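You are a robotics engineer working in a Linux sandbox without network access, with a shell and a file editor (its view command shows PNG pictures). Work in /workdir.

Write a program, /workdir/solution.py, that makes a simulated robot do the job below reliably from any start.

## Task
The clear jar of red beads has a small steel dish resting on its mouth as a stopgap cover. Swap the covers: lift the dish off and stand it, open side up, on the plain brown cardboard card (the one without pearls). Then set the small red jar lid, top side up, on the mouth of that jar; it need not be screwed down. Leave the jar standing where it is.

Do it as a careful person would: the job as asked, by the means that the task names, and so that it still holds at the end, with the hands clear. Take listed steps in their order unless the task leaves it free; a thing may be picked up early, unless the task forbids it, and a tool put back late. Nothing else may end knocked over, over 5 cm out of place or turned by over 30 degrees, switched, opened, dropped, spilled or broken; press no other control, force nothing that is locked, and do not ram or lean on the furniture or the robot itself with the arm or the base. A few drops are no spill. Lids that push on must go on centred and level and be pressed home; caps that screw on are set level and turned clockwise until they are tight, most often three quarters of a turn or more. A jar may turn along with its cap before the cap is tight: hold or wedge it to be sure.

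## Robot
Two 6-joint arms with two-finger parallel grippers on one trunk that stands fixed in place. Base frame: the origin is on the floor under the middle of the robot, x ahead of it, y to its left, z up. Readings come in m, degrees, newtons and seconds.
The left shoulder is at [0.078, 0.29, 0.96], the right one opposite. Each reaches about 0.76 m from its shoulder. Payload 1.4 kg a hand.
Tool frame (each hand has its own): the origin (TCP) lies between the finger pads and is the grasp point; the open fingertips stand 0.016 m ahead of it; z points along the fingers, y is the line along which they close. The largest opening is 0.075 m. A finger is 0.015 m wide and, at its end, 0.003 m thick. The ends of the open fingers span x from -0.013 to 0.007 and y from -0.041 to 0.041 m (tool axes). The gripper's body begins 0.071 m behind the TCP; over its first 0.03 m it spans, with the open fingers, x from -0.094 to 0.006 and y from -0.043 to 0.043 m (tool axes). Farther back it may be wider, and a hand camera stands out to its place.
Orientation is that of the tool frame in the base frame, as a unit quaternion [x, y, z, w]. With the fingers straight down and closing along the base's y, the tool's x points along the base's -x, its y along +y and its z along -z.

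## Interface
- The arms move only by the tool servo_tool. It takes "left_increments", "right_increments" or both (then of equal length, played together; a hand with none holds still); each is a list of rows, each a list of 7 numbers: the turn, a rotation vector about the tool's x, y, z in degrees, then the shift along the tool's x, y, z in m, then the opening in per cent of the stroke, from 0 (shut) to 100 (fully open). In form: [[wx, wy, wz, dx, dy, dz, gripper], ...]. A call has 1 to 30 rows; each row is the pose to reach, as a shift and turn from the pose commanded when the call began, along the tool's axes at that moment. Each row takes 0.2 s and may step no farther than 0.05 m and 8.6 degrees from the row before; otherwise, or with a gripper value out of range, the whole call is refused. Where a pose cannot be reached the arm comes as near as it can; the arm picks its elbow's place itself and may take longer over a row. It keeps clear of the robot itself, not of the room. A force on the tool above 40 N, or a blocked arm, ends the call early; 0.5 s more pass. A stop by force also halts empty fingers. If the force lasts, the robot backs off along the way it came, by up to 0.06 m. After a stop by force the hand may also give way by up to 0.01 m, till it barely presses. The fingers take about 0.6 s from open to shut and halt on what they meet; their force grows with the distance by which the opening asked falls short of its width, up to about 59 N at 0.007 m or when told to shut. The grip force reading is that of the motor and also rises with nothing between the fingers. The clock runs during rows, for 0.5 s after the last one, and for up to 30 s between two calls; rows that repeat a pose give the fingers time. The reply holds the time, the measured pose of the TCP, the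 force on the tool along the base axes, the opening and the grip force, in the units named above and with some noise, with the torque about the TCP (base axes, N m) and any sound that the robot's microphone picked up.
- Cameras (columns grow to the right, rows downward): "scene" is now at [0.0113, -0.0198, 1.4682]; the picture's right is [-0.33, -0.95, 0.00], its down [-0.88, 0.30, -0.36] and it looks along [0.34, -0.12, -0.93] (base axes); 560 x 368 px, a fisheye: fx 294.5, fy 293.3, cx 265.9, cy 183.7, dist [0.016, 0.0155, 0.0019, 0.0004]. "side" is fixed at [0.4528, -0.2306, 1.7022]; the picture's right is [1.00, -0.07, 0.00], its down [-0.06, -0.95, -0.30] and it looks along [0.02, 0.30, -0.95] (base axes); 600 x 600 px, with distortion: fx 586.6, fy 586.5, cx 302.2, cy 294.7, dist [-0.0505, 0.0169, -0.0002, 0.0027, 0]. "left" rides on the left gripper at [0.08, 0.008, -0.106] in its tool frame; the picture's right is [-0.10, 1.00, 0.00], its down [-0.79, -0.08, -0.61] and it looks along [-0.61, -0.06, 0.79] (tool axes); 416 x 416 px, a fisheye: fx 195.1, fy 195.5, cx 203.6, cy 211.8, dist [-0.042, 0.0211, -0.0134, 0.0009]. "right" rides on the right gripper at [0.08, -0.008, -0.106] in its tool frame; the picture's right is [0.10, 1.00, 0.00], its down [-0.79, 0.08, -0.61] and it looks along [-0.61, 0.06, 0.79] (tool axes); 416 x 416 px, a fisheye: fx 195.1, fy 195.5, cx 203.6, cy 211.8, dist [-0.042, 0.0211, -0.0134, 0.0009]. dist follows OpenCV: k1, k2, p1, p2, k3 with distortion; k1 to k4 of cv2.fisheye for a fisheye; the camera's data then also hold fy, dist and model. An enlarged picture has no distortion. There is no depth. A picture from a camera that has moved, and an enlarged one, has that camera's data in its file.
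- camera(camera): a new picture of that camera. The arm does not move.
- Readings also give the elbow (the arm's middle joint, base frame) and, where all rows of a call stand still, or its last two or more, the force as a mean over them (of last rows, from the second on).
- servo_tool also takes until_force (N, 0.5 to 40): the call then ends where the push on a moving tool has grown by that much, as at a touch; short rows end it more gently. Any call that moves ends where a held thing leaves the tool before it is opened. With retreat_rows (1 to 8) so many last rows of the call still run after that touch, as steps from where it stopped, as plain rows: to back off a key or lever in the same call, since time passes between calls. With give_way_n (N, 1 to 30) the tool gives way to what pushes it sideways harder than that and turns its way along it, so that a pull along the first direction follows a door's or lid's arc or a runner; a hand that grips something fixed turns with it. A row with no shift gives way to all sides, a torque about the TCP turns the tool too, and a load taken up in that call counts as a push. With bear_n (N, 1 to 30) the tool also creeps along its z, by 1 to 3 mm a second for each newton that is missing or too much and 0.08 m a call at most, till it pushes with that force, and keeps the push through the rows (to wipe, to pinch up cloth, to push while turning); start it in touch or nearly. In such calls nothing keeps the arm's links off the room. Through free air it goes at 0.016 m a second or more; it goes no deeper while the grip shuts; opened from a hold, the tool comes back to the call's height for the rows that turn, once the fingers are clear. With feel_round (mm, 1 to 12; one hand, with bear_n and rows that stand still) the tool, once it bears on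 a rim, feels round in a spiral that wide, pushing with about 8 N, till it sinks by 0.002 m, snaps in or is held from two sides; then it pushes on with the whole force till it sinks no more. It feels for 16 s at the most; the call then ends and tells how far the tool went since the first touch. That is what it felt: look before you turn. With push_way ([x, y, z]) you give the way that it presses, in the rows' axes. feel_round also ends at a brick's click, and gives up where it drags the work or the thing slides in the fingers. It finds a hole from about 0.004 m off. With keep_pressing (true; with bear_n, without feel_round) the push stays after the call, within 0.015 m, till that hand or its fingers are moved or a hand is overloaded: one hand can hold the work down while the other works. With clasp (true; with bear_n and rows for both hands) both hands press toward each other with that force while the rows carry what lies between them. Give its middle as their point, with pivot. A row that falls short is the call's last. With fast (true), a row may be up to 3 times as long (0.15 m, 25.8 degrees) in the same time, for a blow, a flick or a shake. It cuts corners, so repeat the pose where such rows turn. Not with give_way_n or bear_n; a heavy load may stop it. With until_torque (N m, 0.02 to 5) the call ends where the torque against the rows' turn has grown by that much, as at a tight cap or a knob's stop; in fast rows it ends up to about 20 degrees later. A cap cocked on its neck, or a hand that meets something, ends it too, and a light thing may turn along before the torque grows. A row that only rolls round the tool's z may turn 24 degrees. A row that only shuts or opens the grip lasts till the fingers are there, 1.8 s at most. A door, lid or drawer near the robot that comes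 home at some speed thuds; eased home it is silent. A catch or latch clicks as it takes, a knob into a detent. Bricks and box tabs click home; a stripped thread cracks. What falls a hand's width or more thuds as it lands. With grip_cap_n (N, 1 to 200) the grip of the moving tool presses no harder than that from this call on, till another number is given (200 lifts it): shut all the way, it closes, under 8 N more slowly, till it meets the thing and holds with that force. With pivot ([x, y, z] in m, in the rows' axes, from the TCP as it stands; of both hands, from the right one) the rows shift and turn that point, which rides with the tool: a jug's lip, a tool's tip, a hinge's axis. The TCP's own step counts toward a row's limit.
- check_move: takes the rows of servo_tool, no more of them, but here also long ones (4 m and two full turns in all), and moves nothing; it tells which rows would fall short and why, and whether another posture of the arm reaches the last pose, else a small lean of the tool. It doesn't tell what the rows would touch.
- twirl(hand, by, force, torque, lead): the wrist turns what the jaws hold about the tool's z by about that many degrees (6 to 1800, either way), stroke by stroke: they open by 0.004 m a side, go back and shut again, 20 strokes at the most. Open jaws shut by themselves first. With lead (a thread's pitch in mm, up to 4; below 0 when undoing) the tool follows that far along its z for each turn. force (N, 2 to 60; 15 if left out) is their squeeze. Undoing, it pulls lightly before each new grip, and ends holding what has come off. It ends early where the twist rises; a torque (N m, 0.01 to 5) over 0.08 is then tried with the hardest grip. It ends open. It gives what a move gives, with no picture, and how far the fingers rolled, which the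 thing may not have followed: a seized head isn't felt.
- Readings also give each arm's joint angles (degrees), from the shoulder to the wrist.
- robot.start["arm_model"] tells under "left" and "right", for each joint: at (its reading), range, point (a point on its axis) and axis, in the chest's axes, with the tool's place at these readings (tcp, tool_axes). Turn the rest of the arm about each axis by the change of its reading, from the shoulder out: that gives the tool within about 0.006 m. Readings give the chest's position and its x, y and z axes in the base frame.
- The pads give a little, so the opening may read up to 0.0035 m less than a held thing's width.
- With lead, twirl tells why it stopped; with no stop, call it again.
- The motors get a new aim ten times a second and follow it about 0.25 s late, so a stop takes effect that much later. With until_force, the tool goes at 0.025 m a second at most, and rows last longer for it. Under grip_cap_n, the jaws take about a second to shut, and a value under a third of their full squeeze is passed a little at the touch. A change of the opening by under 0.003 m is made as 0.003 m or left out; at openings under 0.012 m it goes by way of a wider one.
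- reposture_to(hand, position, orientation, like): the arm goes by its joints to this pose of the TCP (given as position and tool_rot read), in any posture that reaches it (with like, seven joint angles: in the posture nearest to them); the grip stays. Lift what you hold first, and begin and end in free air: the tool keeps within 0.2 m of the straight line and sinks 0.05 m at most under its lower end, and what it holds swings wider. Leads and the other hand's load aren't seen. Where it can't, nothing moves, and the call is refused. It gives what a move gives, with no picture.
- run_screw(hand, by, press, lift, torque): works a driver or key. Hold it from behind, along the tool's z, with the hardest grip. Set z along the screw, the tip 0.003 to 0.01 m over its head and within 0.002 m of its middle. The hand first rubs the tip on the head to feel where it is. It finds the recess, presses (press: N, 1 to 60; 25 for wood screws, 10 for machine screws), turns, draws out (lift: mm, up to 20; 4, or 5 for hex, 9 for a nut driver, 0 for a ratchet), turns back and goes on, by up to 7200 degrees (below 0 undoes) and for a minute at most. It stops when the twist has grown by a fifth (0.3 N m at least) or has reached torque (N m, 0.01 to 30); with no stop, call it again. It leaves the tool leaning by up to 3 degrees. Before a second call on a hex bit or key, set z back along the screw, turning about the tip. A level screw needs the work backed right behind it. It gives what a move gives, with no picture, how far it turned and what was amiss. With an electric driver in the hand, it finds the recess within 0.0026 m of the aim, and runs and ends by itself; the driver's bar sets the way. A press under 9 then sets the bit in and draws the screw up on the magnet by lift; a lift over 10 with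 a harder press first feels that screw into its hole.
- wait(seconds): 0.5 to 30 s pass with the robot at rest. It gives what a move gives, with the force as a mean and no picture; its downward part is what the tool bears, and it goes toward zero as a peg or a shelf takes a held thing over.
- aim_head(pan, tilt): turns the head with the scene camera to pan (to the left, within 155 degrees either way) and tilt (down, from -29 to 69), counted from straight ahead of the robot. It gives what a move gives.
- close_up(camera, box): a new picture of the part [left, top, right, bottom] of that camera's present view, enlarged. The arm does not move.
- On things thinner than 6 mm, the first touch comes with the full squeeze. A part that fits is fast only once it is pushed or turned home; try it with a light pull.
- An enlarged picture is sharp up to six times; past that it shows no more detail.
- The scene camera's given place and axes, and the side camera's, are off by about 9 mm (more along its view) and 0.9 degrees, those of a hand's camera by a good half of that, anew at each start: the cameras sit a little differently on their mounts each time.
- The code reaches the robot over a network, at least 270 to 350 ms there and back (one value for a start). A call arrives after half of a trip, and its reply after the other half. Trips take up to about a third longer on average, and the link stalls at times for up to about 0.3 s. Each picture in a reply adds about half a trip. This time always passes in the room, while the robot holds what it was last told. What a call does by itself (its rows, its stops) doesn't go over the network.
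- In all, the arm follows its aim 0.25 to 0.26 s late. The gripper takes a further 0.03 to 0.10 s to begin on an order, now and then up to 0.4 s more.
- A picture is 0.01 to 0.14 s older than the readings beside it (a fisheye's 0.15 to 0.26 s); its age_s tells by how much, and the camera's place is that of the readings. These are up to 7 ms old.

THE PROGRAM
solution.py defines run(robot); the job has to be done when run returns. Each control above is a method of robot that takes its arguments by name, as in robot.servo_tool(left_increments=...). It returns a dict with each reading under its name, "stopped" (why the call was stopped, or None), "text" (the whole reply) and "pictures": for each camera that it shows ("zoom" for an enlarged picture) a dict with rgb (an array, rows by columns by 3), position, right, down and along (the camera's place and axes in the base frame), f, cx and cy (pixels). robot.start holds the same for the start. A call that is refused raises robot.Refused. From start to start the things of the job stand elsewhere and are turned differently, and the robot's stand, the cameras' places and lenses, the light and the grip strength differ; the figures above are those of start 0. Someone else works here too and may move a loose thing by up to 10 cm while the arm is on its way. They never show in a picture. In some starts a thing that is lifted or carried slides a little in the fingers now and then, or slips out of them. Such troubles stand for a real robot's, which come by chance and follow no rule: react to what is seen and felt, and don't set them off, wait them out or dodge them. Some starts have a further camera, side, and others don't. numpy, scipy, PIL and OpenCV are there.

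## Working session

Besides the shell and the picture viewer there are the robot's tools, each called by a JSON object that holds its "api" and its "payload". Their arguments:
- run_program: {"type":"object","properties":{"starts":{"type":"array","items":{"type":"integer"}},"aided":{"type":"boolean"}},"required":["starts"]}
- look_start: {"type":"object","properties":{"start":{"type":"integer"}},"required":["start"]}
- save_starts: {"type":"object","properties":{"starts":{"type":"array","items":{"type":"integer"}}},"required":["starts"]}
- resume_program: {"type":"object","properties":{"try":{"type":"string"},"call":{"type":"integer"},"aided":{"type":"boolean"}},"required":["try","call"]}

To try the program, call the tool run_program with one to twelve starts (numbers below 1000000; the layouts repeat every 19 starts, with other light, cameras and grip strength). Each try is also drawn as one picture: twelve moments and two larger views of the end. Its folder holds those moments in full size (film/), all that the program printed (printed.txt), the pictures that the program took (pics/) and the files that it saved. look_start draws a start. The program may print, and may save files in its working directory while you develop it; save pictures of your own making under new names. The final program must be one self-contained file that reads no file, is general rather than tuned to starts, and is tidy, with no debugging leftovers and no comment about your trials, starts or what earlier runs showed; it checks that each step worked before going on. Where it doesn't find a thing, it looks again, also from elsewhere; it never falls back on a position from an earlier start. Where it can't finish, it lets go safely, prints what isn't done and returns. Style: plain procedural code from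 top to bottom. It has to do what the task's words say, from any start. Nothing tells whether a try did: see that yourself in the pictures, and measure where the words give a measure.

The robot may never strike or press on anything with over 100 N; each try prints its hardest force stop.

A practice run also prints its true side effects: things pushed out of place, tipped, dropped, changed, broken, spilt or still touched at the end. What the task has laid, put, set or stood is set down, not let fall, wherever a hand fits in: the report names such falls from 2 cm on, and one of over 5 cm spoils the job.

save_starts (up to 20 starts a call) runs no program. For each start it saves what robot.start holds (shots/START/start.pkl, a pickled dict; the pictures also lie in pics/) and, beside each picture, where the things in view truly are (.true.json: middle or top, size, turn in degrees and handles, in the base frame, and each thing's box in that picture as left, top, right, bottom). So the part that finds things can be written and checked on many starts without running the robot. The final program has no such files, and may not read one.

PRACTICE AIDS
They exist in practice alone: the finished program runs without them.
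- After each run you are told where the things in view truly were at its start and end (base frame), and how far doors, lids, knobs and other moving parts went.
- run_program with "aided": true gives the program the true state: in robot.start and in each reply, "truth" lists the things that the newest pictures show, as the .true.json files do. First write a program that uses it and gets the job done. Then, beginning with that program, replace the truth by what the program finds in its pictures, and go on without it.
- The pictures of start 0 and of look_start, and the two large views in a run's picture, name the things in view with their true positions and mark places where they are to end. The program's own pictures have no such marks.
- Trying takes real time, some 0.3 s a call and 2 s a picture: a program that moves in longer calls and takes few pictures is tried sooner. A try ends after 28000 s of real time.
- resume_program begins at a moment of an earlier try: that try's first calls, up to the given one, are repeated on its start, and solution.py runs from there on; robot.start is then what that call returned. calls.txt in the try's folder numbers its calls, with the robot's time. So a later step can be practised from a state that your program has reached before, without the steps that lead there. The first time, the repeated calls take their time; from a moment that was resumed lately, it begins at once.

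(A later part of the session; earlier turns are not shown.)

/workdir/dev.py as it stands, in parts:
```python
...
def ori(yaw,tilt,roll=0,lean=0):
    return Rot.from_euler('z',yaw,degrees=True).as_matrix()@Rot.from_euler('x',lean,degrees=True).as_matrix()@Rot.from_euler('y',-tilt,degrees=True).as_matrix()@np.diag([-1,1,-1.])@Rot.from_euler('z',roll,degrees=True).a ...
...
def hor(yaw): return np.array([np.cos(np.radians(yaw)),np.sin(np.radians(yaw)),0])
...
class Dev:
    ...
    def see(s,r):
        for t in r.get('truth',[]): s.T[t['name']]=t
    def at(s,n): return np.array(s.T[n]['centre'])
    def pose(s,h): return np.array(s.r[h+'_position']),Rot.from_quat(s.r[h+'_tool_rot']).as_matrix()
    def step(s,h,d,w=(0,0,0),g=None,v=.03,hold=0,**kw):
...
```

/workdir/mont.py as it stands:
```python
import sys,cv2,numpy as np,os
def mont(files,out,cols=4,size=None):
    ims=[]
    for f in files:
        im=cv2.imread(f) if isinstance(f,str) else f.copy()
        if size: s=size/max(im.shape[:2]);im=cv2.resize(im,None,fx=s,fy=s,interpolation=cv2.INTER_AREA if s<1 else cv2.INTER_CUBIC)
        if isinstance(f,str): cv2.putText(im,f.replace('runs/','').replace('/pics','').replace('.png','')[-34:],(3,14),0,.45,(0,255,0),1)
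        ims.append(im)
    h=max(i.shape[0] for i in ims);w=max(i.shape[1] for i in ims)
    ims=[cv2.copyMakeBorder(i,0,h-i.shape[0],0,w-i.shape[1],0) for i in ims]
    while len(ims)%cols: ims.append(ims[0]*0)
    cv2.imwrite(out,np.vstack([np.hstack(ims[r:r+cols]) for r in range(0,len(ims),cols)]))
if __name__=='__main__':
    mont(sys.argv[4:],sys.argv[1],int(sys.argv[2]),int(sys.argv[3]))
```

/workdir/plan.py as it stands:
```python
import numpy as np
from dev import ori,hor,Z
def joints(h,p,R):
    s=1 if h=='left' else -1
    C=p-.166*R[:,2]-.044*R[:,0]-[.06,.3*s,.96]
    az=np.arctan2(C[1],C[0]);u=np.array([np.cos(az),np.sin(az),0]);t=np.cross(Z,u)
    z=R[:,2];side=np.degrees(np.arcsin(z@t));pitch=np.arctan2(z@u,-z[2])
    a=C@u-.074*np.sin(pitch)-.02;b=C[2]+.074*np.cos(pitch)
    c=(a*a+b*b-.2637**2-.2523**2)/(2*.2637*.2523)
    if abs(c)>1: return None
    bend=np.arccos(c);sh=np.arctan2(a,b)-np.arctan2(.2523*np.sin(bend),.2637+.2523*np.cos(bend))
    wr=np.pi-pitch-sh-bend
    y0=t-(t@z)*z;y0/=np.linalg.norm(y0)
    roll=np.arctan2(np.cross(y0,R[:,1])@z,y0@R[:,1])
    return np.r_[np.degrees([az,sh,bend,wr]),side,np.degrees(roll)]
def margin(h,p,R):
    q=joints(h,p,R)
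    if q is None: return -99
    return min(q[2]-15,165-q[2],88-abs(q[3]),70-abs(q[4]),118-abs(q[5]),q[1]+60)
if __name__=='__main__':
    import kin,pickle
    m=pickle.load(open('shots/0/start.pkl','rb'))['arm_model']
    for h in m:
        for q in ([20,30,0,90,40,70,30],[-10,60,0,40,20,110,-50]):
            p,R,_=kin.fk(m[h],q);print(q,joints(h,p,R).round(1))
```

{"api": "run_program", "payload": {"starts": [4], "aided": true}}

```text
start 4: the program ran to its end; ended at 105 s after 102 calls; force stops 0; side effects: none; picture: runs/004_start4/film.png
truly, at the start (base frame, m): steel dish middle [0.412, 0.019, 0.865], turned -130.0 degrees; plain winding card middle [0.364, 0.2, 0.761], turned 32.0 degrees; jar lid middle [0.569, -0.145, 0.766], turned -45.0 degrees; red bead jar middle [0.412, 0.019, 0.804], turned -130.0 degrees; upper front lock middle [0.537, 0.3, 0.831], turned to -0.0 degrees (shut 0.0, open 80.0); teal floss middle [0.276, 0.376, 0.761]; front leg section middle [0.552, 0.316, 0.867], slid to -0.0 (shut 0.0, open 0.15); lower front lock middle [0.532, 0.294, 0.805], turned to -0.0 degrees (shut 0.0, open 80.0); front leg foot section middle [0.547, 0.311, 0.846], slid to -0.0 (shut 0.0, open 0.15); front tripod leg middle [0.564, 0.329, 0.919], turned to -0.0 degrees (shut -1.0, open 16.0); teal floss reel middle [0.201, 0.421, 0.786], turned -45.0 degrees; front leg brace middle [0.574, 0.339, 0.846], turned to 0.0 degrees (shut -2.0, open 60.0); tripod middle [0.601, 0.368, 0.951], turned -45.0 degrees; glass bowl middle [0.619, 0.211, 0.784], turned -45.0 degrees; tilt lock knob middle [0.581, 0.371, 1.096], turned to 0.0 degrees (shut 0.0, open 120.0); pan head middle [0.603, 0.37, 1.083], turned to -0.0 degrees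 (shut 0.0, open 90.0)
truly, at the end (base frame, m): steel dish middle [0.367, 0.201, 0.779], turned -115.0 degrees; plain winding card middle [0.364, 0.2, 0.761], turned 32.0 degrees; jar lid middle [0.477, 0.091, 0.766], turned -66.0 degrees; red bead jar middle [0.412, 0.02, 0.804], turned -129.0 degrees; teal floss reel middle [0.201, 0.421, 0.786], turned -45.0 degrees; winder spindle middle [0.184, 0.523, 0.784], turned to 0.0 degrees (shut 0.0, open 360.0); teal floss middle [0.276, 0.376, 0.761]; winder crank middle [0.125, 0.582, 0.781], turned to 0.0 degrees (shut 0.0, open 360.0); floss strand middle [0.615, 0.095, 0.76]; tassel floss middle [0.632, 0.071, 0.763]; tassel floss middle [0.632, 0.069, 0.761]; tassel floss middle [0.634, 0.07, 0.762]; tassel floss middle [0.634, 0.072, 0.763]; tassel floss middle [0.636, 0.071, 0.763]; gold thread reel middle [0.432, 0.467, 0.786], turned -45.0 degrees; tassel floss middle [0.637, 0.074, 0.763]
truly, parts that move: upper front lock turns from 0 (shut) to 80 (open) degrees: -0 at the start, -0 to -0 on the way, -0 at the end; front leg section slides from 0 (shut) to 150 (open) mm: -0 at the start, -0 to -0 on the way, -0 at the end; lower front lock turns from 0 (shut) to 80 (open) degrees: -0 at the start, -0 to -0 on the way, -0 at the end; front leg foot section slides from 0 (shut) to 150 (open) mm: -0 at the start, -0 to -0 on the way, -0 at the end; front tripod leg turns from -1 (shut) to 16 (open) degrees: -0 at the start, -0 to -0 on the way, -0 at the end; front leg brace turns from -2 (shut) to 60 (open) degrees: 0 at the start, 0 to 0 on the way, 0 at the end; tilt lock knob turns from 0 (shut) to 120 (open) degrees: 0 at the start, 0 to 0 on the way, 0 at the end; pan head turns from 0 (shut)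 to 90 (open) degrees: -0 at the start, -0 to -0 on the way, -0 at the end
(np.float64(22.1), 'left', 25, 1, np.float64(-38.600207950157454), np.float64(-18.208484470580824))
[ 0.      0.0002 -0.0011]
grip 0.0042 53.6 [-1.0, 0.6, 2.4] [ 0.0027 -0.004   0.0025]
{'name': 'steel dish', 'centre': [0.418, 0.023, 0.867], 'size': [0.09, 0.088, 0.035], 'yaw': -135.0, 'tilt': 3, 'foot_top_z': [0.847, 0.886]} {'name': 'red bead jar', 'centre': [0.412, 0.02, 0.804], 'size': [0.054, 0.054, 0.088], 'yaw': -129.0, 'tilt': 0, 'foot_top_z': [0.76, 0.848]}
{'name': 'steel dish', 'centre': [0.408, 0.033, 0.87], 'size': [0.09, 0.088, 0.035], 'yaw': -135.0, 'tilt': 5, 'foot_top_z': [0.847, 0.893]}
{'name': 'steel dish', 'centre': [0.365, 0.207, 0.819], 'size': [0.09, 0.088, 0.035], 'yaw': -114.0, 'tilt': 4, 'foot_top_z': [0.798, 0.839]}
{'name': 'steel dish', 'centre': [0.366, 0.201, 0.781], 'size': [0.09, 0.088, 0.035], 'yaw': -114.0, 'tilt': 3, 'foot_top_z': [0.761, 0.802]} [-1.2, 1.7, 1.0]
{'name': 'steel dish', 'centre': [0.367, 0.201, 0.779], 'size': [0.09, 0.088, 0.035], 'yaw': -115.0, 'tilt': 0, 'foot_top_z': [0.762, 0.797]}
(np.float64(27.7), 'right', 34, np.float64(16.936471128413185), np.float64(42.27368900609374))
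[-0.0009  0.0004 -0.0009]
grip 0.0444 53.7 [-3.5, -1.4, 1.6] [-0.0009  0.0002 -0.001 ]
{'name': 'jar lid', 'centre': [0.568, -0.145, 0.864], 'size': [0.046, 0.046, 0.013], 'yaw': -45.0, 'tilt': 2, 'foot_top_z': [0.856, 0.871]}
[-0.003 -0.001 -0.009] 1
[-0.0005 -0.0006  0.0013]
[ 0.001  0.001 -0.011] 0
[-0.0016 -0.0012 -0.0033]
[ 0.002  0.    -0.001] 1
[-0.0016 -0.0004 -0.002 ]
[0.002 0.001 0.   ] 1
[0.0004 0.0001 0.0003]
[0.414, 0.022, 0.86] 1 [0.412, 0.02, 0.804] [-3.4, -3.3, 0.7] [0.0015 0.0016 0.0004]
[0.414, 0.023, 0.858] 1 [0.412, 0.02, 0.804] [0.6, 0.8, 2.1] [ 0.002   0.0022 -0.0013]
[0.415, 0.023, 0.855] 1 [0.412, 0.02, 0.804] [-3.5, -4.1, 1.6] [ 0.0018  0.0025 -0.0045]
[0.415, 0.024, 0.855] 1 [0.412, 0.02, 0.804] [0.5, 0.5, 2.0] [ 0.0033  0.0033 -0.0045]
[0.417, 0.025, 0.855] 1 [0.412, 0.02, 0.804] [2.1, 0.3, 3.9] [ 0.0036  0.0047 -0.0045]
[0.418, 0.027, 0.855] 2 [0.412, 0.02, 0.804] [1.4, 0.2, 4.0] [ 0.0055  0.0065 -0.0043]
{'name': 'jar lid', 'centre': [0.477, 0.091, 0.766], 'size': [0.046, 0.046, 0.013], 'yaw': -66.0, 'tilt': 180, 'foot_top_z': [0.76, 0.773]} {'name': 'red bead jar', 'centre': [0.412, 0.02, 0.804], 'size': [0.054, 0.054, 0.088], 'yaw': -129.0, 'tilt': 0, 'foot_top_z': [0.76, 0.848]}
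```

```bash
cd /workdir; cat > showlog.py <<'E'
import pickle,sys,cv2,re,numpy as np
from mont import mont
# showlog.py pattern cols size runs...
pat=sys.argv[1];ims=[]
for r in sys.argv[4:]:
    for e in pickle.load(open(r+'/log.pkl','rb')):
        if re.search(pat,e['tag']):
            im=e['pic']['rgb'][:,:,::-1].copy();cv2.putText(im,r.split('start')[-1]+' '+e['tag'],(3,16),0,.55,(0,255,0),1);ims.append(im)
mont(ims,'pics/m.png',int(sys.argv[2]),int(sys.argv[3]))
E
python3 showlog.py '(near|at|up|low|done|tips|jar0.02|jar0.004|seated):zoom' 4 416 runs/004_start4
```

```text
(no output)
```

View /workdir/pics/m.png

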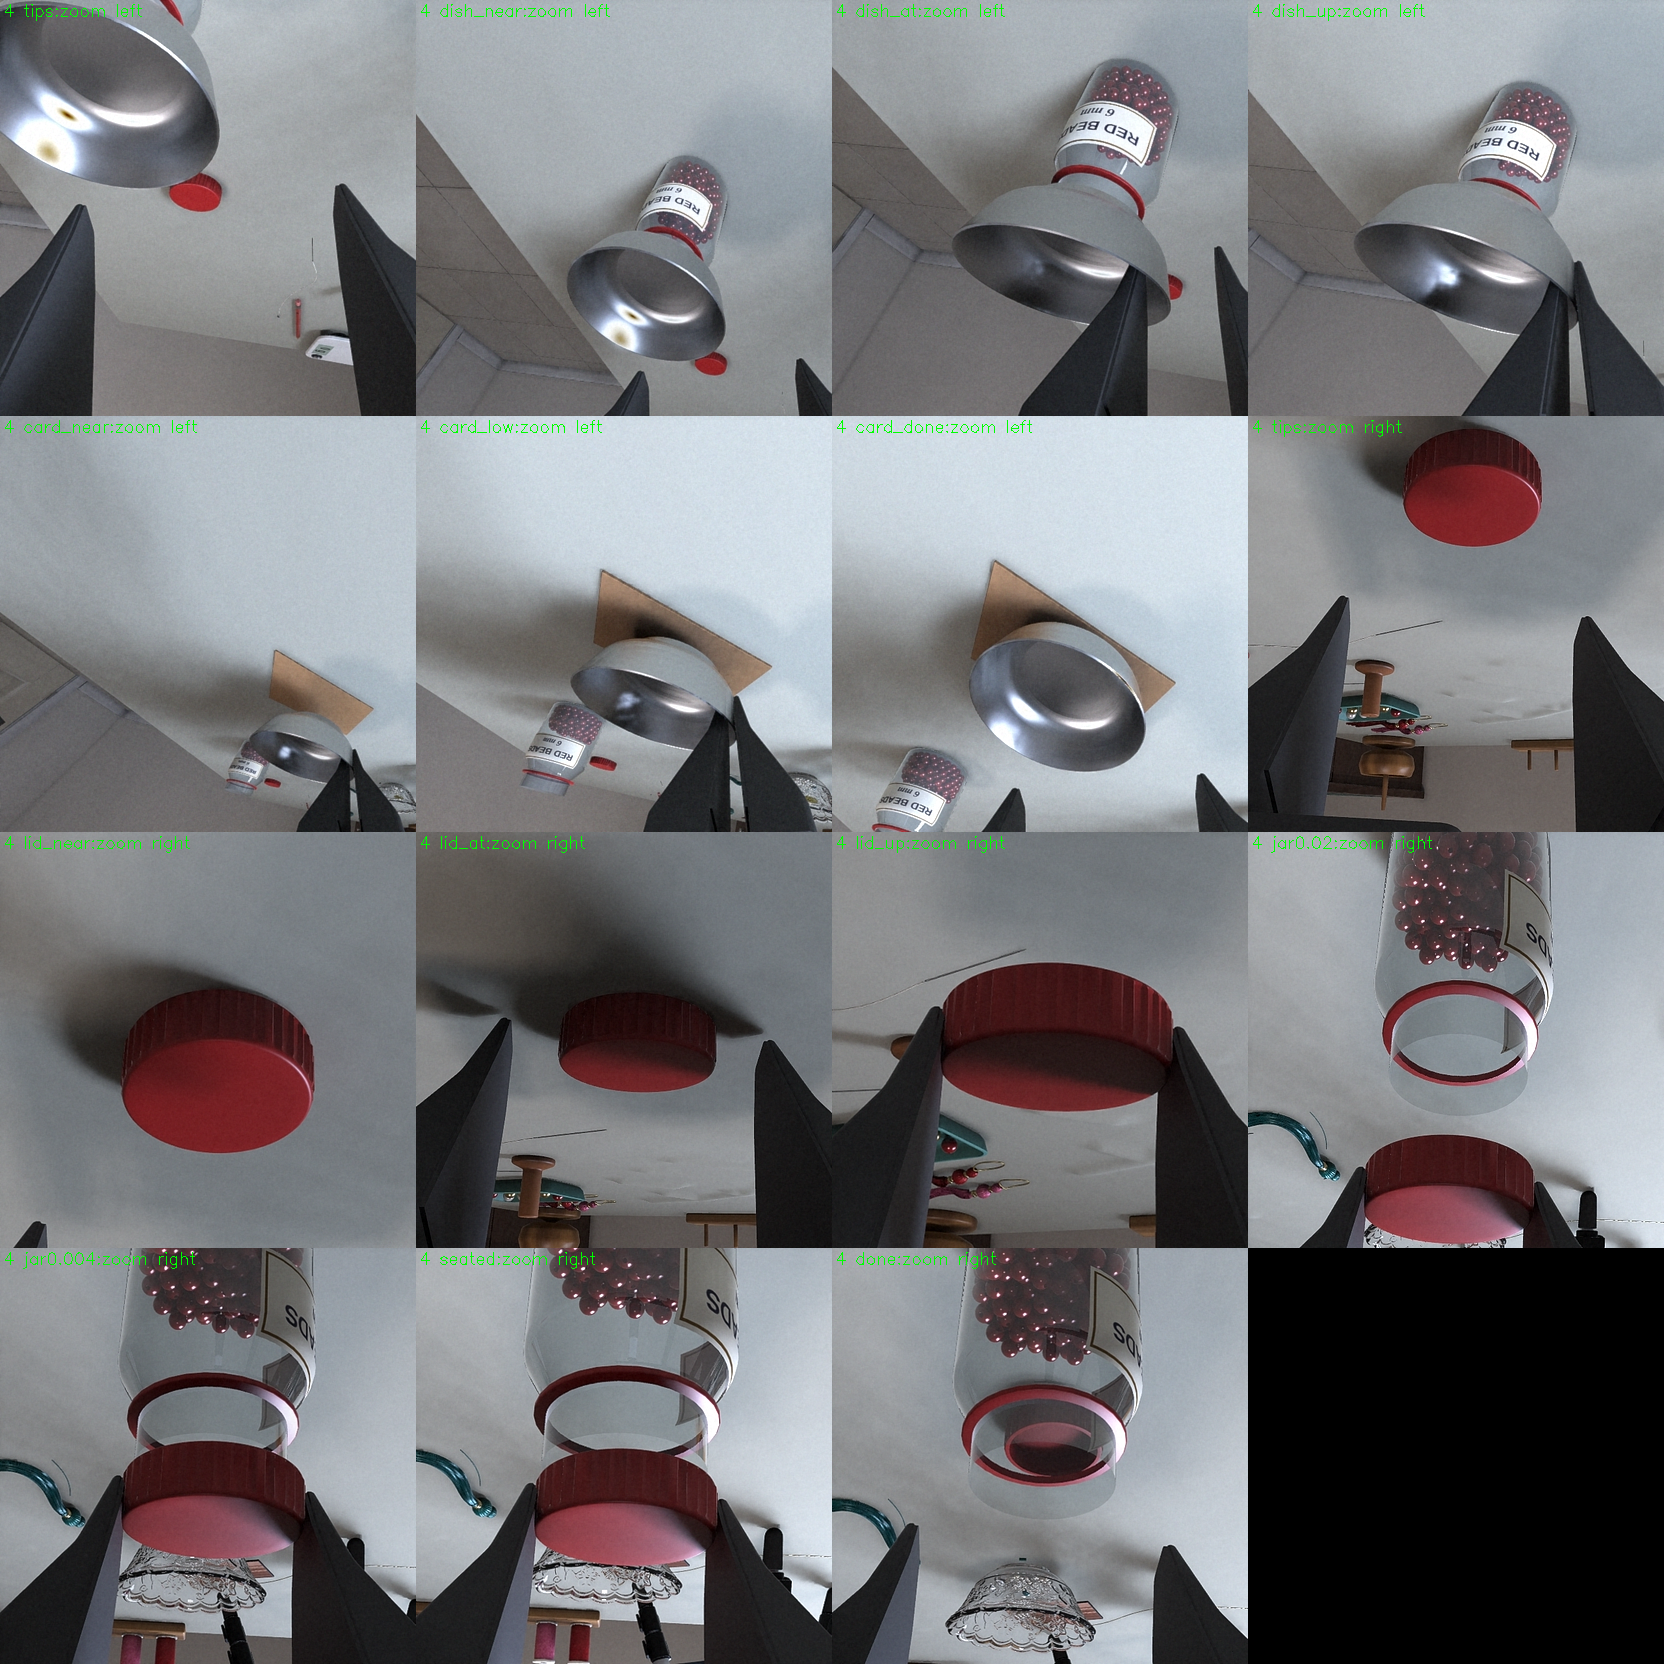

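```bash
cd /workdir; python3 - <<'E'
import pickle,numpy as np
for e in pickle.load(open('runs/004_start4/log.pkl','rb')):
    h=e['tag'].split(':')[1]
    if h in('left','right'):
        r=e['r'];t=e['truth']['steel dish' if h=='left' else 'jar lid'];print(e['tag'],r['time'],r[h+'_position'],r[h+'_force'],r[h+'_joint angles'],r[h+'_finger_gap'],t['centre'],t['tilt'])
E
sed -n 15,32p runs/004_start4/calls.txt | tr '\n' ';'
```

```text
dish_far:left 13.2 [0.3559, 0.1196, 0.9967] [-6.1, 2.8, -3.2] [23.5, 5.5, 0.0, 96.7, 56.1, 71.3, -7.9] 0.0749 [0.412, 0.019, 0.865] 0
dish_near:left 17.0 [0.4387, 0.0546, 0.9323] [-3.9, 2.7, -1.6] [27.1, 28.9, 0.0, 80.9, 47.3, 72.7, -5.2] 0.0749 [0.412, 0.019, 0.865] 0
dish_at:left 22.1 [0.4372, 0.0561, 0.8809] [0.1, 0.1, 1.8] [27.0, 30.9, 0.0, 89.7, 36.7, 72.5, -5.0] 0.0301 [0.412, 0.019, 0.865] 0
dish_shut:left 24.9 [0.4399, 0.0519, 0.8845] [-1.0, 0.6, 2.4] [26.9, 31.0, 0.0, 89.0, 36.5, 71.5, -4.6] 0.0042 [0.418, 0.023, 0.867] 3
dish_up:left 26.8 [0.4308, 0.0606, 0.8893] [-1.0, 0.5, -3.4] [26.9, 30.9, 0.0, 87.2, 41.9, 72.8, -5.0] 0.0042 [0.408, 0.033, 0.87] 5
card_far:left 30.6 [0.3792, 0.2423, 0.9105] [6.1, -0.8, -0.7] [1.9, 3.2, 0.0, 119.1, 35.7, 71.0, -10.0] 0.0042 [0.368, 0.204, 0.892] 4
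card_near:left 32.8 [0.3761, 0.2449, 0.8365] [0.4, 0.2, 2.8] [1.4, 10.3, 0.0, 130.0, 17.7, 70.9, -10.1] 0.0042 [0.365, 0.207, 0.819] 4
card_low:left 36.2 [0.3744, 0.2377, 0.8086] [-0.9, 0.8, 1.1] [2.6, 15.1, 0.0, 132.1, 11.3, 70.9, -8.7] 0.0042 [0.364, 0.201, 0.791] 3
card_down:left 38.7 [0.3762, 0.2375, 0.7985] [-1.2, 1.7, 1.0] [2.6, 16.9, 0.0, 132.7, 8.5, 71.0, -8.7] 0.0042 [0.366, 0.201, 0.781] 3
card_done:left 44.4 [0.371, 0.2374, 0.8535] [-0.7, 0.3, -1.6] [2.7, 8.4, 0.0, 127.3, 23.8, 71.0, -8.8] 0.0745 [0.367, 0.201, 0.779] 0
lid_far:right 55.0 [0.5052, -0.1662, 0.9526] [-6.6, -2.4, -2.5] [16.7, 21.5, 0.0, 88.8, 35.8, 89.9, 0.2] 0.0749 [0.569, -0.145, 0.766] 0
lid_near:right 58.8 [0.5698, -0.1439, 0.8211] [-4.9, -2.5, 0.9] [17.0, 43.9, 0.0, 85.0, 16.1, 89.9, -0.1] 0.0749 [0.569, -0.145, 0.766] 0
lid_at:right 63.2 [0.5638, -0.1459, 0.7767] [-1.2, -0.3, 1.4] [17.0, 48.1, 0.0, 88.2, 9.7, 90.0, -0.1] 0.0749 [0.569, -0.145, 0.766] 0
lid_up:right 68.0 [0.563, -0.1468, 0.8746] [-4.2, -1.6, -3.4] [17.0, 40.2, 0.0, 77.3, 30.4, 90.1, -0.1] 0.0444 [0.568, -0.145, 0.864] 2
jar0.02:right 72.2 [0.4107, 0.0172, 0.8953] [1.5, -0.6, -1.8] [42.2, 25.7, 0.0, 96.3, 23.8, 90.3, 0.0] 0.0444 [0.415, 0.021, 0.884] 1
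jar0.01:right 76.7 [0.4072, 0.0156, 0.8876] [0.0, 0.2, -1.0] [42.3, 25.7, 0.0, 98.2, 22.1, 90.1, -0.1] 0.0444 [0.411, 0.019, 0.876] 0
jar0.006:right 81.5 [0.4066, 0.0154, 0.8733] [0.3, 0.8, -0.5] [42.2, 27.1, 0.0, 99.3, 20.2, 89.8, 0.0] 0.0444 [0.41, 0.02, 0.862] 1
jar0.004:right 85.5 [0.407, 0.015, 0.8703] [1.3, 1.1, -0.3] [42.2, 27.1, 0.0, 100.1, 19.1, 89.9, -0.4] 0.0444 [0.41, 0.019, 0.859] 1
down:right 90.6 [0.4105, 0.0176, 0.8707] [-3.4, -3.3, 0.7] [42.1, 27.4, 0.0, 99.9, 18.1, 89.9, -0.3] 0.0444 [0.414, 0.022, 0.86] 1
down:right 92.1 [0.411, 0.0182, 0.869] [0.6, 0.8, 2.1] [42.2, 27.7, 0.0, 99.9, 17.7, 89.9, -0.2] 0.0444 [0.414, 0.023, 0.858] 1
down:right 93.6 [0.4108, 0.0185, 0.8658] [-3.5, -4.1, 1.6] [42.2, 28.0, 0.0, 100.2, 17.1, 89.9, -0.1] 0.0444 [0.415, 0.023, 0.855] 1
down:right 95.1 [0.4123, 0.0193, 0.8658] [0.5, 0.5, 2.0] [42.2, 28.1, 0.0, 100.2, 16.7, 89.9, -0.1] 0.0444 [0.415, 0.024, 0.855] 1
down:right 96.6 [0.4126, 0.0207, 0.8658] [2.1, 0.3, 3.9] [42.3, 28.1, 0.0, 100.3, 16.3, 89.9, -0.1] 0.0444 [0.417, 0.025, 0.855] 1
down:right 98.1 [0.4145, 0.0225, 0.866] [1.4, 0.2, 4.0] [42.3, 28.2, 0.0, 100.5, 15.2, 89.8, -0.1] 0.0444 [0.418, 0.027, 0.855] 2
done:right 102.4 [0.4094, 0.0164, 0.881] [-0.8, -0.9, -3.0] [42.2, 27.3, 0.0, 96.9, 22.8, 90.0, 0.0] 0.0633 [0.477, 0.091, 0.766] 180
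15 17.8 s close_up;16 18.3 s close_up;17 19.5 s servo_tool;18 21.1 s servo_tool;19 22.1 s servo_tool;20 22.4 s camera;21 22.9 s close_up;22 24.9 s servo_tool;23 25.2 s camera;24 26.8 s servo_tool;25 27.1 s camera;26 27.6 s close_up;27 30.6 s servo_tool;28 30.9 s camera;29 32.8 s servo_tool;30 33.1 s camera;31 33.6 s close_up;32 35.1 s servo_tool;
```

```bash
cd /workdir; cat > solution.py <<'E'
import sys; sys.path.insert(0,'/workdir')
from dev import *
from plan import *
def run(robot):
    h='right';r=robot.start
    c=[np.array(r[h+'_position']),Rot.from_quat(r[h+'_tool_rot']).as_matrix()]
    L=[]
    def go(poses,tag):
        rows=[[*Rot.from_matrix(c[1].T@R).as_rotvec(degrees=True),*(c[1].T@(p-c[0])),100] for p,R in poses]
        r=robot.servo_tool(right_increments=rows);c[:]=poses[-1];rep(r,tag)
    def rep(r,tag):
        p=np.array(r[h+'_position']);R=Rot.from_quat(r[h+'_tool_rot']).as_matrix()
        L.append((tag,c[0],c[1],r))
        e=(p-c[0])*1000
        print(tag,'%.0f'%(c[0][2]*1000),'err',np.array([e@hor(15),e@hor(105),e[2]]).round(1),'dq',(joints(h,*c)-joints(h,p,R)).round(2),'q',r[h+'_joint angles'][1],r[h+'_joint angles'][3],r[h+'_joint angles'][4],r[h+'_force'])
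    def line(p,R,n):
        w=Rot.from_matrix(R@c[1].T).as_rotvec()
        return [(c[0]+(p-c[0])*k/n,Rot.from_rotvec(w*k/n).as_matrix()@c[1]) for k in range(1,n+1)]
    R=ori(15,35);P=np.array([.06,-.3,.9])+.55*hor(15)
    go(line(P,R,14),'far')
    rep(robot.wait(seconds=2),'wait');rep(robot.wait(seconds=5),'wait')
    for k in [-1]*8+[1]*12+[-1]*8:
        go(line(c[0]+.003*k*Z,R,1),'z')
    for k in range(3): go(line(c[0],R,1),'still')
    for amp in(.02,.02,.01):
        go([(P+Z*amp*(-1)**(k//2)*(1-k/20),R) for k in range(20)]+[(P,R)],'dither')
    for k in(1,-1,1,-1):
        go(line(P+.04*k*Z,R,4),'big')
    rep(robot.wait(seconds=2),'wait')
    pickle.dump(L,open('fr.pkl','wb'))
E
```

```text
(no output)
```

{"api": "run_program", "payload": {"starts": [4]}}

```text
start 4: the program ran to its end; ended at 69 s after 42 calls; force stops 0; side effects: none; picture: runs/005_start4/film.png
truly, at the start (base frame, m): steel dish middle [0.412, 0.019, 0.865], turned -130.0 degrees; plain winding card middle [0.364, 0.2, 0.761], turned 32.0 degrees; jar lid middle [0.569, -0.145, 0.766], turned -45.0 degrees; red bead jar middle [0.412, 0.019, 0.804], turned -130.0 degrees; upper front lock middle [0.537, 0.3, 0.831], turned to -0.0 degrees (shut 0.0, open 80.0); teal floss middle [0.276, 0.376, 0.761]; front leg section middle [0.552, 0.316, 0.867], slid to -0.0 (shut 0.0, open 0.15); lower front lock middle [0.532, 0.294, 0.805], turned to -0.0 degrees (shut 0.0, open 80.0); front leg foot section middle [0.547, 0.311, 0.846], slid to -0.0 (shut 0.0, open 0.15); front tripod leg middle [0.564, 0.329, 0.919], turned to -0.0 degrees (shut -1.0, open 16.0); teal floss reel middle [0.201, 0.421, 0.786], turned -45.0 degrees; front leg brace middle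 [0.574, 0.339, 0.846], turned to 0.0 degrees (shut -2.0, open 60.0); tripod middle [0.601, 0.368, 0.951], turned -45.0 degrees; glass bowl middle [0.619, 0.211, 0.784], turned -45.0 degrees; tilt lock knob middle [0.581, 0.371, 1.096], turned to 0.0 degrees (shut 0.0, open 120.0); pan head middle [0.603, 0.37, 1.083], turned to -0.0 degrees (shut 0.0, open 90.0)
truly, at the end (base frame, m): steel dish middle [0.412, 0.019, 0.865], turned -130.0 degrees; plain winding card middle [0.364, 0.2, 0.761], turned 32.0 degrees; jar lid middle [0.569, -0.145, 0.766], turned -45.0 degrees; red bead jar middle [0.412, 0.019, 0.804], turned -130.0 degrees; needle stand middle [0.813, -0.134, 0.781], turned -45.0 degrees; tassel floss middle [0.632, 0.069, 0.761]; tassel floss middle [0.634, 0.07, 0.762]; tassel floss middle [0.632, 0.071, 0.763]; tassel floss middle [0.636, 0.071, 0.763]; tassel floss middle [0.64, 0.07, 0.763]; tassel floss middle [0.634, 0.072, 0.763]; tassel floss middle [0.646, 0.072, 0.762]; tassel floss middle [0.637, 0.074, 0.763]; tassel floss middle [0.641, 0.074, 0.763]; tassel floss middle [0.638, 0.075, 0.763]; tassel floss middle [0.64, 0.075, 0.762]
truly, parts that move: upper front lock turns from 0 (shut) to 80 (open) degrees: -0 at the start, -0 to -0 on the way, -0 at the end; front leg section slides from 0 (shut) to 150 (open) mm: -0 at the start, -0 to -0 on the way, -0 at the end; lower front lock turns from 0 (shut) to 80 (open) degrees: -0 at the start, -0 to -0 on the way, -0 at the end; front leg foot section slides from 0 (shut) to 150 (open) mm: -0 at the start, -0 to -0 on the way, -0 at the end; front tripod leg turns from -1 (shut) to 16 (open) degrees: -0 at the start, -0 to -0 on the way, -0 at the end; front leg brace turns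 from -2 (shut) to 60 (open) degrees: 0 at the start, 0 to 0 on the way, 0 at the end; tilt lock knob turns from 0 (shut) to 120 (open) degrees: 0 at the start, 0 to 0 on the way, 0 at the end; pan head turns from 0 (shut) to 90 (open) degrees: -0 at the start, -0 to -0 on the way, -0 at the end
-2.9, -0.3, -1.1]
z 900 err [-0.7  0.7 -4.7] dq [-0.09 -0.11 -0.84  0.82  0.15 -0.34] q 42.6 69.4 33.2 [-2.8, -0.8, -2.1]
z 903 err [-2.3  0.2 -7.8] dq [-0.06 -0.26 -1.1   0.74  0.18 -0.32] q 42.6 69.4 33.6 [-3.3, 0.3, -2.1]
z 906 err [-1.9  0.9 -7.9] dq [-0.13 -0.34 -0.97  0.7   0.22 -0.38] q 42.6 68.7 34.3 [-1.8, -0.5, -1.4]
z 909 err [-2.8  0.7 -9.3] dq [-0.1  -0.39 -1.12  0.64  0.18 -0.38] q 42.6 68.3 35.0 [-1.4, -0.1, -2.4]
z 912 err [-1.4  0.4 -7.9] dq [-0.07 -0.59 -0.5   0.33  0.18 -0.35] q 42.6 67.3 35.9 [-2.2, -0.1, -1.8]
z 909 err [-0.9  0.4 -4.5] dq [-0.08 -0.39 -0.16  0.05  0.21 -0.33] q 42.6 67.3 35.6 [4.8, 1.8, -0.1]
z 906 err [-0.6  0.4 -2.9] dq [-0.05 -0.31  0.02 -0.09  0.1  -0.33] q 42.6 67.7 35.1 [5.3, 1.2, 0.5]
z 903 err [-1.3  0.6 -2.9] dq [-0.07 -0.21 -0.1  -0.17  0.1  -0.35] q 42.6 68.4 34.5 [4.1, 1.7, 1.4]
z 900 err [-0.8  0.1 -1.4] dq [-0.01 -0.1  -0.04 -0.13  0.13 -0.41] q 42.5 68.8 33.9 [5.0, 1.5, 0.7]
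z 897 err [-0.3  0.1  0.2] dq [-0.03 -0.02  0.14 -0.24  0.15 -0.4 ] q 42.6 69.2 33.4 [2.8, 1.2, 0.7]
z 894 err [-0.3  0.6  1.2] dq [-0.08  0.11  0.09 -0.22  0.19 -0.44] q 42.6 69.7 32.8 [3.7, 1.0, 2.1]
z 891 err [0.2 0.1 2.6] dq [-0.03  0.15  0.31 -0.37  0.18 -0.4 ] q 42.6 70.0 32.3 [0.6, 0.1, 0.9]
z 888 err [0.8 0.6 4.4] dq [-0.1   0.29  0.37 -0.32  0.24 -0.43] q 42.6 70.5 31.6 [2.0, 0.7, 1.8]
still 888 err [0.8 0.5 4.3] dq [-0.08  0.2   0.56 -0.52  0.22 -0.42] q 42.6 70.5 31.6 [2.4, -0.3, 1.2]
still 888 err [0.7 0.5 4.2] dq [-0.08  0.22  0.5  -0.48  0.22 -0.42] q 42.6 70.5 31.6 [2.1, 0.8, 1.0]
still 888 err [0.7 0.5 4.1] dq [-0.08  0.21  0.48 -0.46  0.22 -0.42] q 42.6 70.5 31.6 [1.7, 0.9, 1.2]
dither 900 err [-1.3 -0.1 -4.2] dq [ 0.01 -0.16 -0.53  0.31  0.06 -0.28] q 42.6 69.3 33.5 [-3.3, -0.4, -1.8]
dither 900 err [-1.5  0.3 -4.1] dq [-0.03 -0.11 -0.61  0.33  0.09 -0.32] q 42.6 69.3 33.5 [-1.8, -1.1, -0.5]
dither 900 err [-0.6  0.1 -2.2] dq [-0.01 -0.16 -0.13  0.05  0.09 -0.29] q 42.5 69.1 33.6 [2.3, -0.6, -0.1]
big 940 err [ -2.6   0.5 -11.8] dq [-0.07 -0.5  -1.39  0.77  0.11 -0.27] q 42.3 62.1 41.7 [-1.9, -0.3, -3.1]
big 860 err [ 1.5  0.4 10.4] dq [-0.06  1.05  0.2  -0.32  0.18 -0.39] q 43.4 74.3 26.4 [2.4, 1.5, 2.3]
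big 940 err [ -0.9   1.8 -11.7] dq [-0.21 -0.99 -0.52  0.39  0.15 -0.27] q 42.8 61.2 42.1 [8.4, 2.5, -1.1]
big 860 err [ 2.8  0.  10.5] dq [-0.02  0.76  0.72 -0.51  0.15 -0.35] q 43.6 74.0 26.3 [3.6, 1.0, 0.7]
wait 860 err [ 2.7 -0.1  9.1] dq [-0.01  0.68  0.55 -0.3   0.15 -0.35] q 43.7 74.1 26.3 [-0.1, 0.9, 2.4]
```

```bash
cd /workdir; cat $(ls -d runs/*|tail -1)/printed.txt | sed 's/  */ /g' | head -24
```

```text
far 900 err [-3.7 1.6 3. ] dq [-0.2 1.05 -1.09 0.03 0.26 -0.54] q 41.4 69.9 33.7 [-11.8, -2.3, -1.8]
wait 900 err [-3.4 1.4 3.3] dq [-0.18 1.09 -1.14 0.14 0.27 -0.52] q 41.4 69.9 33.7 [-6.0, -0.7, -0.2]
wait 900 err [-3.2 1.1 3.4] dq [-0.15 1.03 -1.02 0.08 0.25 -0.5 ] q 41.4 69.8 33.7 [-5.7, -0.5, -0.3]
z 897 err [-2. 1.2 4.2] dq [-0.17 0.89 -0.65 -0.01 0.23 -0.38] q 41.7 69.8 33.3 [-4.2, 0.0, 0.1]
z 894 err [-0.4 1.1 6.1] dq [-0.12 0.77 -0.1 -0.2 0.16 -0.48] q 41.9 69.8 32.8 [-2.5, 0.1, 1.5]
z 891 err [0.9 1.2 6.6] dq [-0.14 0.6 0.24 -0.23 0.18 -0.47] q 42.1 70.1 32.1 [-4.8, -1.0, 1.2]
z 888 err [0.6 0.8 7.1] dq [-0.1 0.81 -0.05 -0.05 0.18 -0.44] q 42.1 70.8 31.4 [1.3, 1.8, 2.5]
z 885 err [0.9 1.2 7.6] dq [-0.15 0.86 -0.07 0.03 0.22 -0.47] q 42.2 71.2 30.7 [0.4, 0.5, 2.7]
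z 882 err [1.1 1. 8.6] dq [-0.13 0.95 -0.03 0.02 0.22 -0.45] q 42.3 71.5 30.3 [-1.0, 0.1, 2.1]
z 879 err [1.3 1.7 8.1] dq [-0.21 0.79 0.16 -0.13 0.25 -0.52] q 42.6 71.9 29.7 [5.5, 1.7, 2.4]
z 876 err [0.8 0.7 7.4] dq [-0.09 0.89 -0.17 0.1 0.18 -0.42] q 42.6 72.6 29.0 [0.6, 0.1, 1.9]
z 879 err [0.7 0.7 4.5] dq [-0.09 0.76 -0.62 0.68 0.19 -0.42] q 42.6 72.5 29.1 [-3.4, -0.8, 0.2]
z 882 err [-0.3 0.9 1.4] dq [-0.13 0.46 -0.61 0.49 0.26 -0.46] q 42.6 72.5 29.5 [-4.4, -0.6, -0.3]
z 885 err [-0.7 0.8 0.1] dq [-0.12 0.48 -0.95 0.81 0.25 -0.45] q 42.6 72.1 30.1 [-0.7, 0.4, -1.1]
z 888 err [-1.5 0.7 -2.7] dq [-0.09 0.25 -1.05 0.78 0.2 -0.45] q 42.6 71.9 30.5 [-2.9, 0.7, -1.0]
z 891 err [-2.2 0.6 -4.8] dq [-0.08 0.09 -1.16 0.79 0.13 -0.35] q 42.6 71.5 31.1 [-9.1, -1.8, -1.6]
z 894 err [-2.4 0.7 -5.7] dq [-0.08 0.02 -1.19 0.79 0.12 -0.36] q 42.6 71.0 31.8 [-2.1, -0.1, -1.8]
z 897 err [-1.5 1.1 -5.3] dq [-0.13 -0.07 -0.99 0.79 0.16 -0.4 ] q 42.6 70.3 32.5 [-2.9, -0.3, -1.1]
z 900 err [-0.7 0.7 -4.7] dq [-0.09 -0.11 -0.84 0.82 0.15 -0.34] q 42.6 69.4 33.2 [-2.8, -0.8, -2.1]
z 903 err [-2.3 0.2 -7.8] dq [-0.06 -0.26 -1.1 0.74 0.18 -0.32] q 42.6 69.4 33.6 [-3.3, 0.3, -2.1]
z 906 err [-1.9 0.9 -7.9] dq [-0.13 -0.34 -0.97 0.7 0.22 -0.38] q 42.6 68.7 34.3 [-1.8, -0.5, -1.4]
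z 909 err [-2.8 0.7 -9.3] dq [-0.1 -0.39 -1.12 0.64 0.18 -0.38] q 42.6 68.3 35.0 [-1.4, -0.1, -2.4]
z 912 err [-1.4 0.4 -7.9] dq [-0.07 -0.59 -0.5 0.33 0.18 -0.35] q 42.6 67.3 35.9 [-2.2, -0.1, -1.8]
z 909 err [-0.9 0.4 -4.5] dq [-0.08 -0.39 -0.16 0.05 0.21 -0.33] q 42.6 67.3 35.6 [4.8, 1.8, -0.1]
```

```bash
cd /workdir; cat > ctl.py <<'E'
from dev import *
UP=Z;UPPER,FORE=.2637,.2523
def base(h): return np.array([.06,.3 if h=='left' else -.3,.96])
def turn(ax,a): return Rot.from_euler(ax,a,degrees=True).as_matrix()
def fk(h,q):
    az,sh,bend,wr,side,roll=q;pitch=180-sh-bend-wr
    R=turn('z',az)@turn('y',-pitch)@turn('x',side)@np.diag([-1,1,-1.])@turn('z',roll)
    a=np.radians([sh,sh+bend,180-pitch]);l=np.array([UPPER,FORE,.074])
    return base(h)+hor(az)*(.02+l@np.sin(a))+Z*(l@np.cos(a))+R@[.044,0,.166],R
def ik(h,p,R):
    C=p-R@[.044,0,.166]-base(h)
    az=np.arctan2(C[1],C[0]);u=np.array([np.cos(az),np.sin(az),0]);t=np.cross(Z,u)
    z=R[:,2];side=np.arcsin(z@t);pitch=np.arctan2(z@u,-z[2])
    a=C@u-.074*np.sin(pitch)-.02;b=C[2]+.074*np.cos(pitch)
    bend=np.arccos(np.clip((a*a+b*b-UPPER**2-FORE**2)/(2*UPPER*FORE),-1,1))
    sh=np.arctan2(a,b)-np.arctan2(FORE*np.sin(bend),UPPER+FORE*np.cos(bend))
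    y0=t-(t@z)*z
    return np.degrees([az,sh,bend,np.pi-pitch-sh-bend,side,np.arctan2(np.cross(y0,R[:,1])@z,y0@R[:,1])])
def rv(R): return Rot.from_matrix(R).as_rotvec(degrees=True)
BAND=np.array([.1,.6,.4,.3,.1,.1])
class Ctl(Dev):
    def __init__(s,robot):
        super().__init__(robot);s.c={h:s.pose(h) for h in('left','right')}
    def send(s,h,p,R,g=None,v=.03,hold=0,**kw):
        p0,R0=s.c[h];d=R0.T@(p-p0);w=rv(R0.T@R)
        if g is not None: s.g[h]=g
        n=int(min(30-hold,max(1,np.ceil(np.linalg.norm(d)/v),np.ceil(np.linalg.norm(w)/7))))
        rows=[[*(w*k/n),*(d*k/n),s.g[h]] for k in list(range(1,n+1))+[n]*hold]
        s.r=s.robot.servo_tool(**{h+'_increments':rows},**kw);s.see(s.r);s.c[h]=(p,R)
        if s.r['stopped']: print('stopped',s.r['stopped'])
    def nudge(s,h,p,R,band=BAND,freeze=.7,**kw):
        p0,R0=s.pose(h);q=ik(h,p0,R0);dq=ik(h,p,R)-q
        if np.linalg.norm(p-p0)<.02 and abs(dq[1])<freeze:
            a,A=fk(h,q);J=[]
            for e in np.eye(6):
                b,B=fk(h,q+e*.1);J.append(np.r_[(b-a)*1000,rv(B@A.T)*.3]*10)
            J=np.array(J).T;J[:,1]=0
            dq=np.linalg.solve(J.T@J+np.diag([.3,1,.1,.05,.05,.05]),J.T@np.r_[(p-p0)*1000,rv(R@R0.T)*.3])
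        lead=ik(h,*s.c[h])-q
        go=np.abs(dq)>.03
        lead=np.where(go&(np.sign(dq)*lead<band),np.sign(dq)*band,lead)
        if not go[1]: lead[1]=np.clip(lead[1],-.3,.3)
        s.send(h,*fk(h,q+dq+lead),**kw)
        return dq
    def settle(s,h,p,R,tol=.0007,n=8,**kw):
        for k in range(n):
            s.nudge(h,p,R,**kw);e=s.pose(h)[0]-p
            if np.linalg.norm(e)<tol: break
        return k+1,e
if __name__=='__main__':
    for q in ([20,30,90,40,20,30],[-10,60,40,20,-20,-50]): print(ik('left',*fk('left',q)))
E
python3 ctl.py
cat > solution.py <<'E'
import sys; sys.path.insert(0,'/workdir')
from ctl import *
def run(robot):
    d=Ctl(robot);h='right';rng=np.random.default_rng(0)
    d.send('left',np.array([.22,.42,1.03]),ori(30,10))
    for r,tilt,y in((.5,33,-10),(.6,38,0),(.67,48,10)):
        R=ori(y,tilt);P=np.array([.06,-.3,.92])+r*hor(y)
        def rep(tag,p,dq=0):
            e=(d.pose(h)[0]-p)*1000
            print(tag,np.array([e@hor(y),e@hor(y+90),e[2]]).round(1),'rot',rv(d.pose(h)[1]@R.T).round(1),'dq',np.round(dq,2),'lead',(ik(h,*d.c[h])-ik(h,*d.pose(h))).round(2))
        for k in range(3): rep('far',P,d.nudge(h,P,R))
        for rep_ in range(2):
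            p=P+rng.normal(0,.002,3)-.015*Z
            for k in range(4): rep('hover',p,d.nudge(h,p,R,v=.005))
            for k in range(3):
                p=p-.004*Z;rep('down',p,d.nudge(h,p,R,v=.003))
            for k in range(2): rep('up',P,d.nudge(h,P,R,v=.01))
E
```

```text
[20. 30. 90. 40. 20. 30.]
[-10.  60.  40.  20. -20. -50.]
```

{"api": "run_program", "payload": {"starts": [13]}}

```text
start 13: the program ran to its end; ended at 90 s after 64 calls; force stops 0; side effects: none; picture: runs/006_start13/film.png
truly, at the start (base frame, m): steel dish middle [0.654, 0.031, 0.865], turned -100.0 degrees; plain winding card middle [0.52, 0.148, 0.761], turned 132.0 degrees; jar lid middle [0.6, -0.149, 0.766], turned -90.0 degrees; red bead jar middle [0.654, 0.031, 0.804], turned -100.0 degrees
truly, at the end (base frame, m): steel dish middle [0.654, 0.031, 0.865], turned -100.0 degrees; plain winding card middle [0.52, 0.148, 0.761], turned 132.0 degrees; jar lid middle [0.6, -0.149, 0.766], turned -90.0 degrees; red bead jar middle [0.654, 0.031, 0.804], turned -100.0 degrees; threaded needle middle [0.715, -0.2, 0.76], turned -82.0 degrees; needle stand middle [0.78, -0.27, 0.781], turned -90.0 degrees; beading thread middle [0.711, -0.325, 0.76]; spare needle middle [0.822, -0.34, 0.76], turned -102.0 degrees; tassel floss middle [0.802, -0.003, 0.763]; tassel floss middle [0.807, -0.006, 0.762]; tassel floss middle [0.8, 0.0, 0.763]; tassel floss middle [0.797, 0.001, 0.762]; tassel floss middle [0.796, 0.001, 0.761]; tassel floss middle [0.805, -0.001, 0.763]; tassel floss middle [0.799, 0.002, 0.763]; tassel floss middle [0.797, 0.003, 0.763]
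  0.1] dq [ 0.05  0.99 -2.    0.84 -0.02  0.08] lead [ 0.2  -0.39  1.6  -0.89 -0.23  0.15]
far [-1.7  0.5  1.3] rot [ 0.3 -1.7  0. ] dq [ 0.03  0.    0.56 -2.45 -0.04  0.03] lead [ 0.15  0.69 -0.02 -0.39 -0.16  0.09]
hover [0.5 0.  0.9] rot [-0.   0.  -0.1] dq [ 0.   -1.35  6.04 -2.95 -0.03 -0.02] lead [ 0.13 -2.06  3.56 -2.11 -0.07  0.03]
hover [-2.4 -0.2 -7.9] rot [-0.2  0.9 -0. ] dq [-0.02 -1.46  3.16 -1.72  0.09 -0.06] lead [ 0.12 -1.55  1.25 -1.21  0.19 -0.06]
hover [-3.2  0.2 -5.8] rot [-0.2  0.9 -0. ] dq [ 0.    0.   -1.24  0.26  0.05  0.03] lead [ 0.09  0.17 -2.09  0.55  0.26  0.11]
hover [ 4.2 -1.1 17.9] rot [ 0.6 -2.1  0. ] dq [-0.04  0.98 -2.76  0.88  0.11  0.02] lead [ 0.07  1.21 -0.51  0.52 -0.04  0.02]
down [-2.2 -0.2 -8.6] rot [-0.1  1.1  0.1] dq [ 0.17 -0.3   4.34 -1.87 -0.3  -0.08] lead [ 0.17 -1.42  0.74 -0.95 -0.29 -0.11]
down [1.  0.3 3.8] rot [ 0.1 -0.5 -0. ] dq [ 0.07 -1.44  2.47 -2.17 -0.19 -0.01] lead [ 0.14 -1.1   0.66 -0.7  -0.27 -0.19]
down [-1.3  0.8 -0.5] rot [-0.2 -0.  -0.2] dq [-0.02  0.    1.43 -0.86 -0.01 -0.05] lead [-0.02  0.81 -1.67  0.56  0.11 -0.23]
up [-6.7 -0.4  2.9] rot [-0.1 -0.6 -0.1] dq [ -0.21   5.28 -16.97  11.66   0.44  -0.09] lead [-0.13 -0.4   1.67 -0.99  0.34 -0.2 ]
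up [-2.3  0.2 -4.3] rot [ 0.4 -1.2  0.2] dq [-0.    0.    1.53 -2.89  0.14  0.02] lead [-0.06  1.21 -1.99  0.5  -0.   -0.17]
hover [1.1 0.3 9.4] rot [ 0.3 -1.5  0. ] dq [-0.04  3.54 -5.19  2.94 -0.19 -0.02] lead [-0.11  1.22 -0.57  0.55 -0.14 -0.22]
hover [ -5.4  -0.2 -10.7] rot [-0.3  1.4 -0. ] dq [-0.01  1.95 -2.55  2.08 -0.04 -0.05] lead [-0.1   1.86 -3.39  1.32 -0.09 -0.2 ]
hover [-2.6  0.1 -9.9] rot [-0.1  0.5 -0.1] dq [ 0.01  1.19 -3.96  1.35  0.05  0.02] lead [-0.12  0.93 -3.31  1.64  0.16 -0.29]
hover [-1.6  0.1  4.8] rot [ 0.1 -0.6 -0. ] dq [-0.02  2.39 -6.7   3.79  0.06 -0.09] lead [-0.13  0.63 -1.77  1.    0.17 -0.35]
down [-2.1  0.5  4.4] rot [ 0.1 -0.2  0.1] dq [-0.01  3.36 -5.08  2.32  0.01 -0.06] lead [-0.16  2.49 -4.55  2.17  0.13 -0.34]
down [ 0.9 -0.2  1.9] rot [-0.1 -0.5 -0.1] dq [-0.04  4.01 -6.31  2.55 -0.04  0.01] lead [-0.2   0.6  -0.51  0.5   0.14 -0.33]
down [ 1.2 -0.5  2.9] rot [-0.1 -0.4 -0.1] dq [-0.01  0.    1.03 -0.47  0.12  0.02] lead [-0.19 -0.24  1.91 -0.86  0.23 -0.31]
up [-8.2  1.5 -2.5] rot [0.1 0.2 0.1] dq [ 0.07 -0.43 -4.57  5.34  0.15  0.07] lead [ 0.01 -0.97  0.4  -0.29  0.12 -0.01]
up [ 0.  -0.5  3.4] rot [ 0.4 -2.2  0. ] dq [-0.09  0.    0.7  -2.82 -0.13 -0.08] lead [-0.05 -0.36  1.1  -0.66 -0.15 -0.03]
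```

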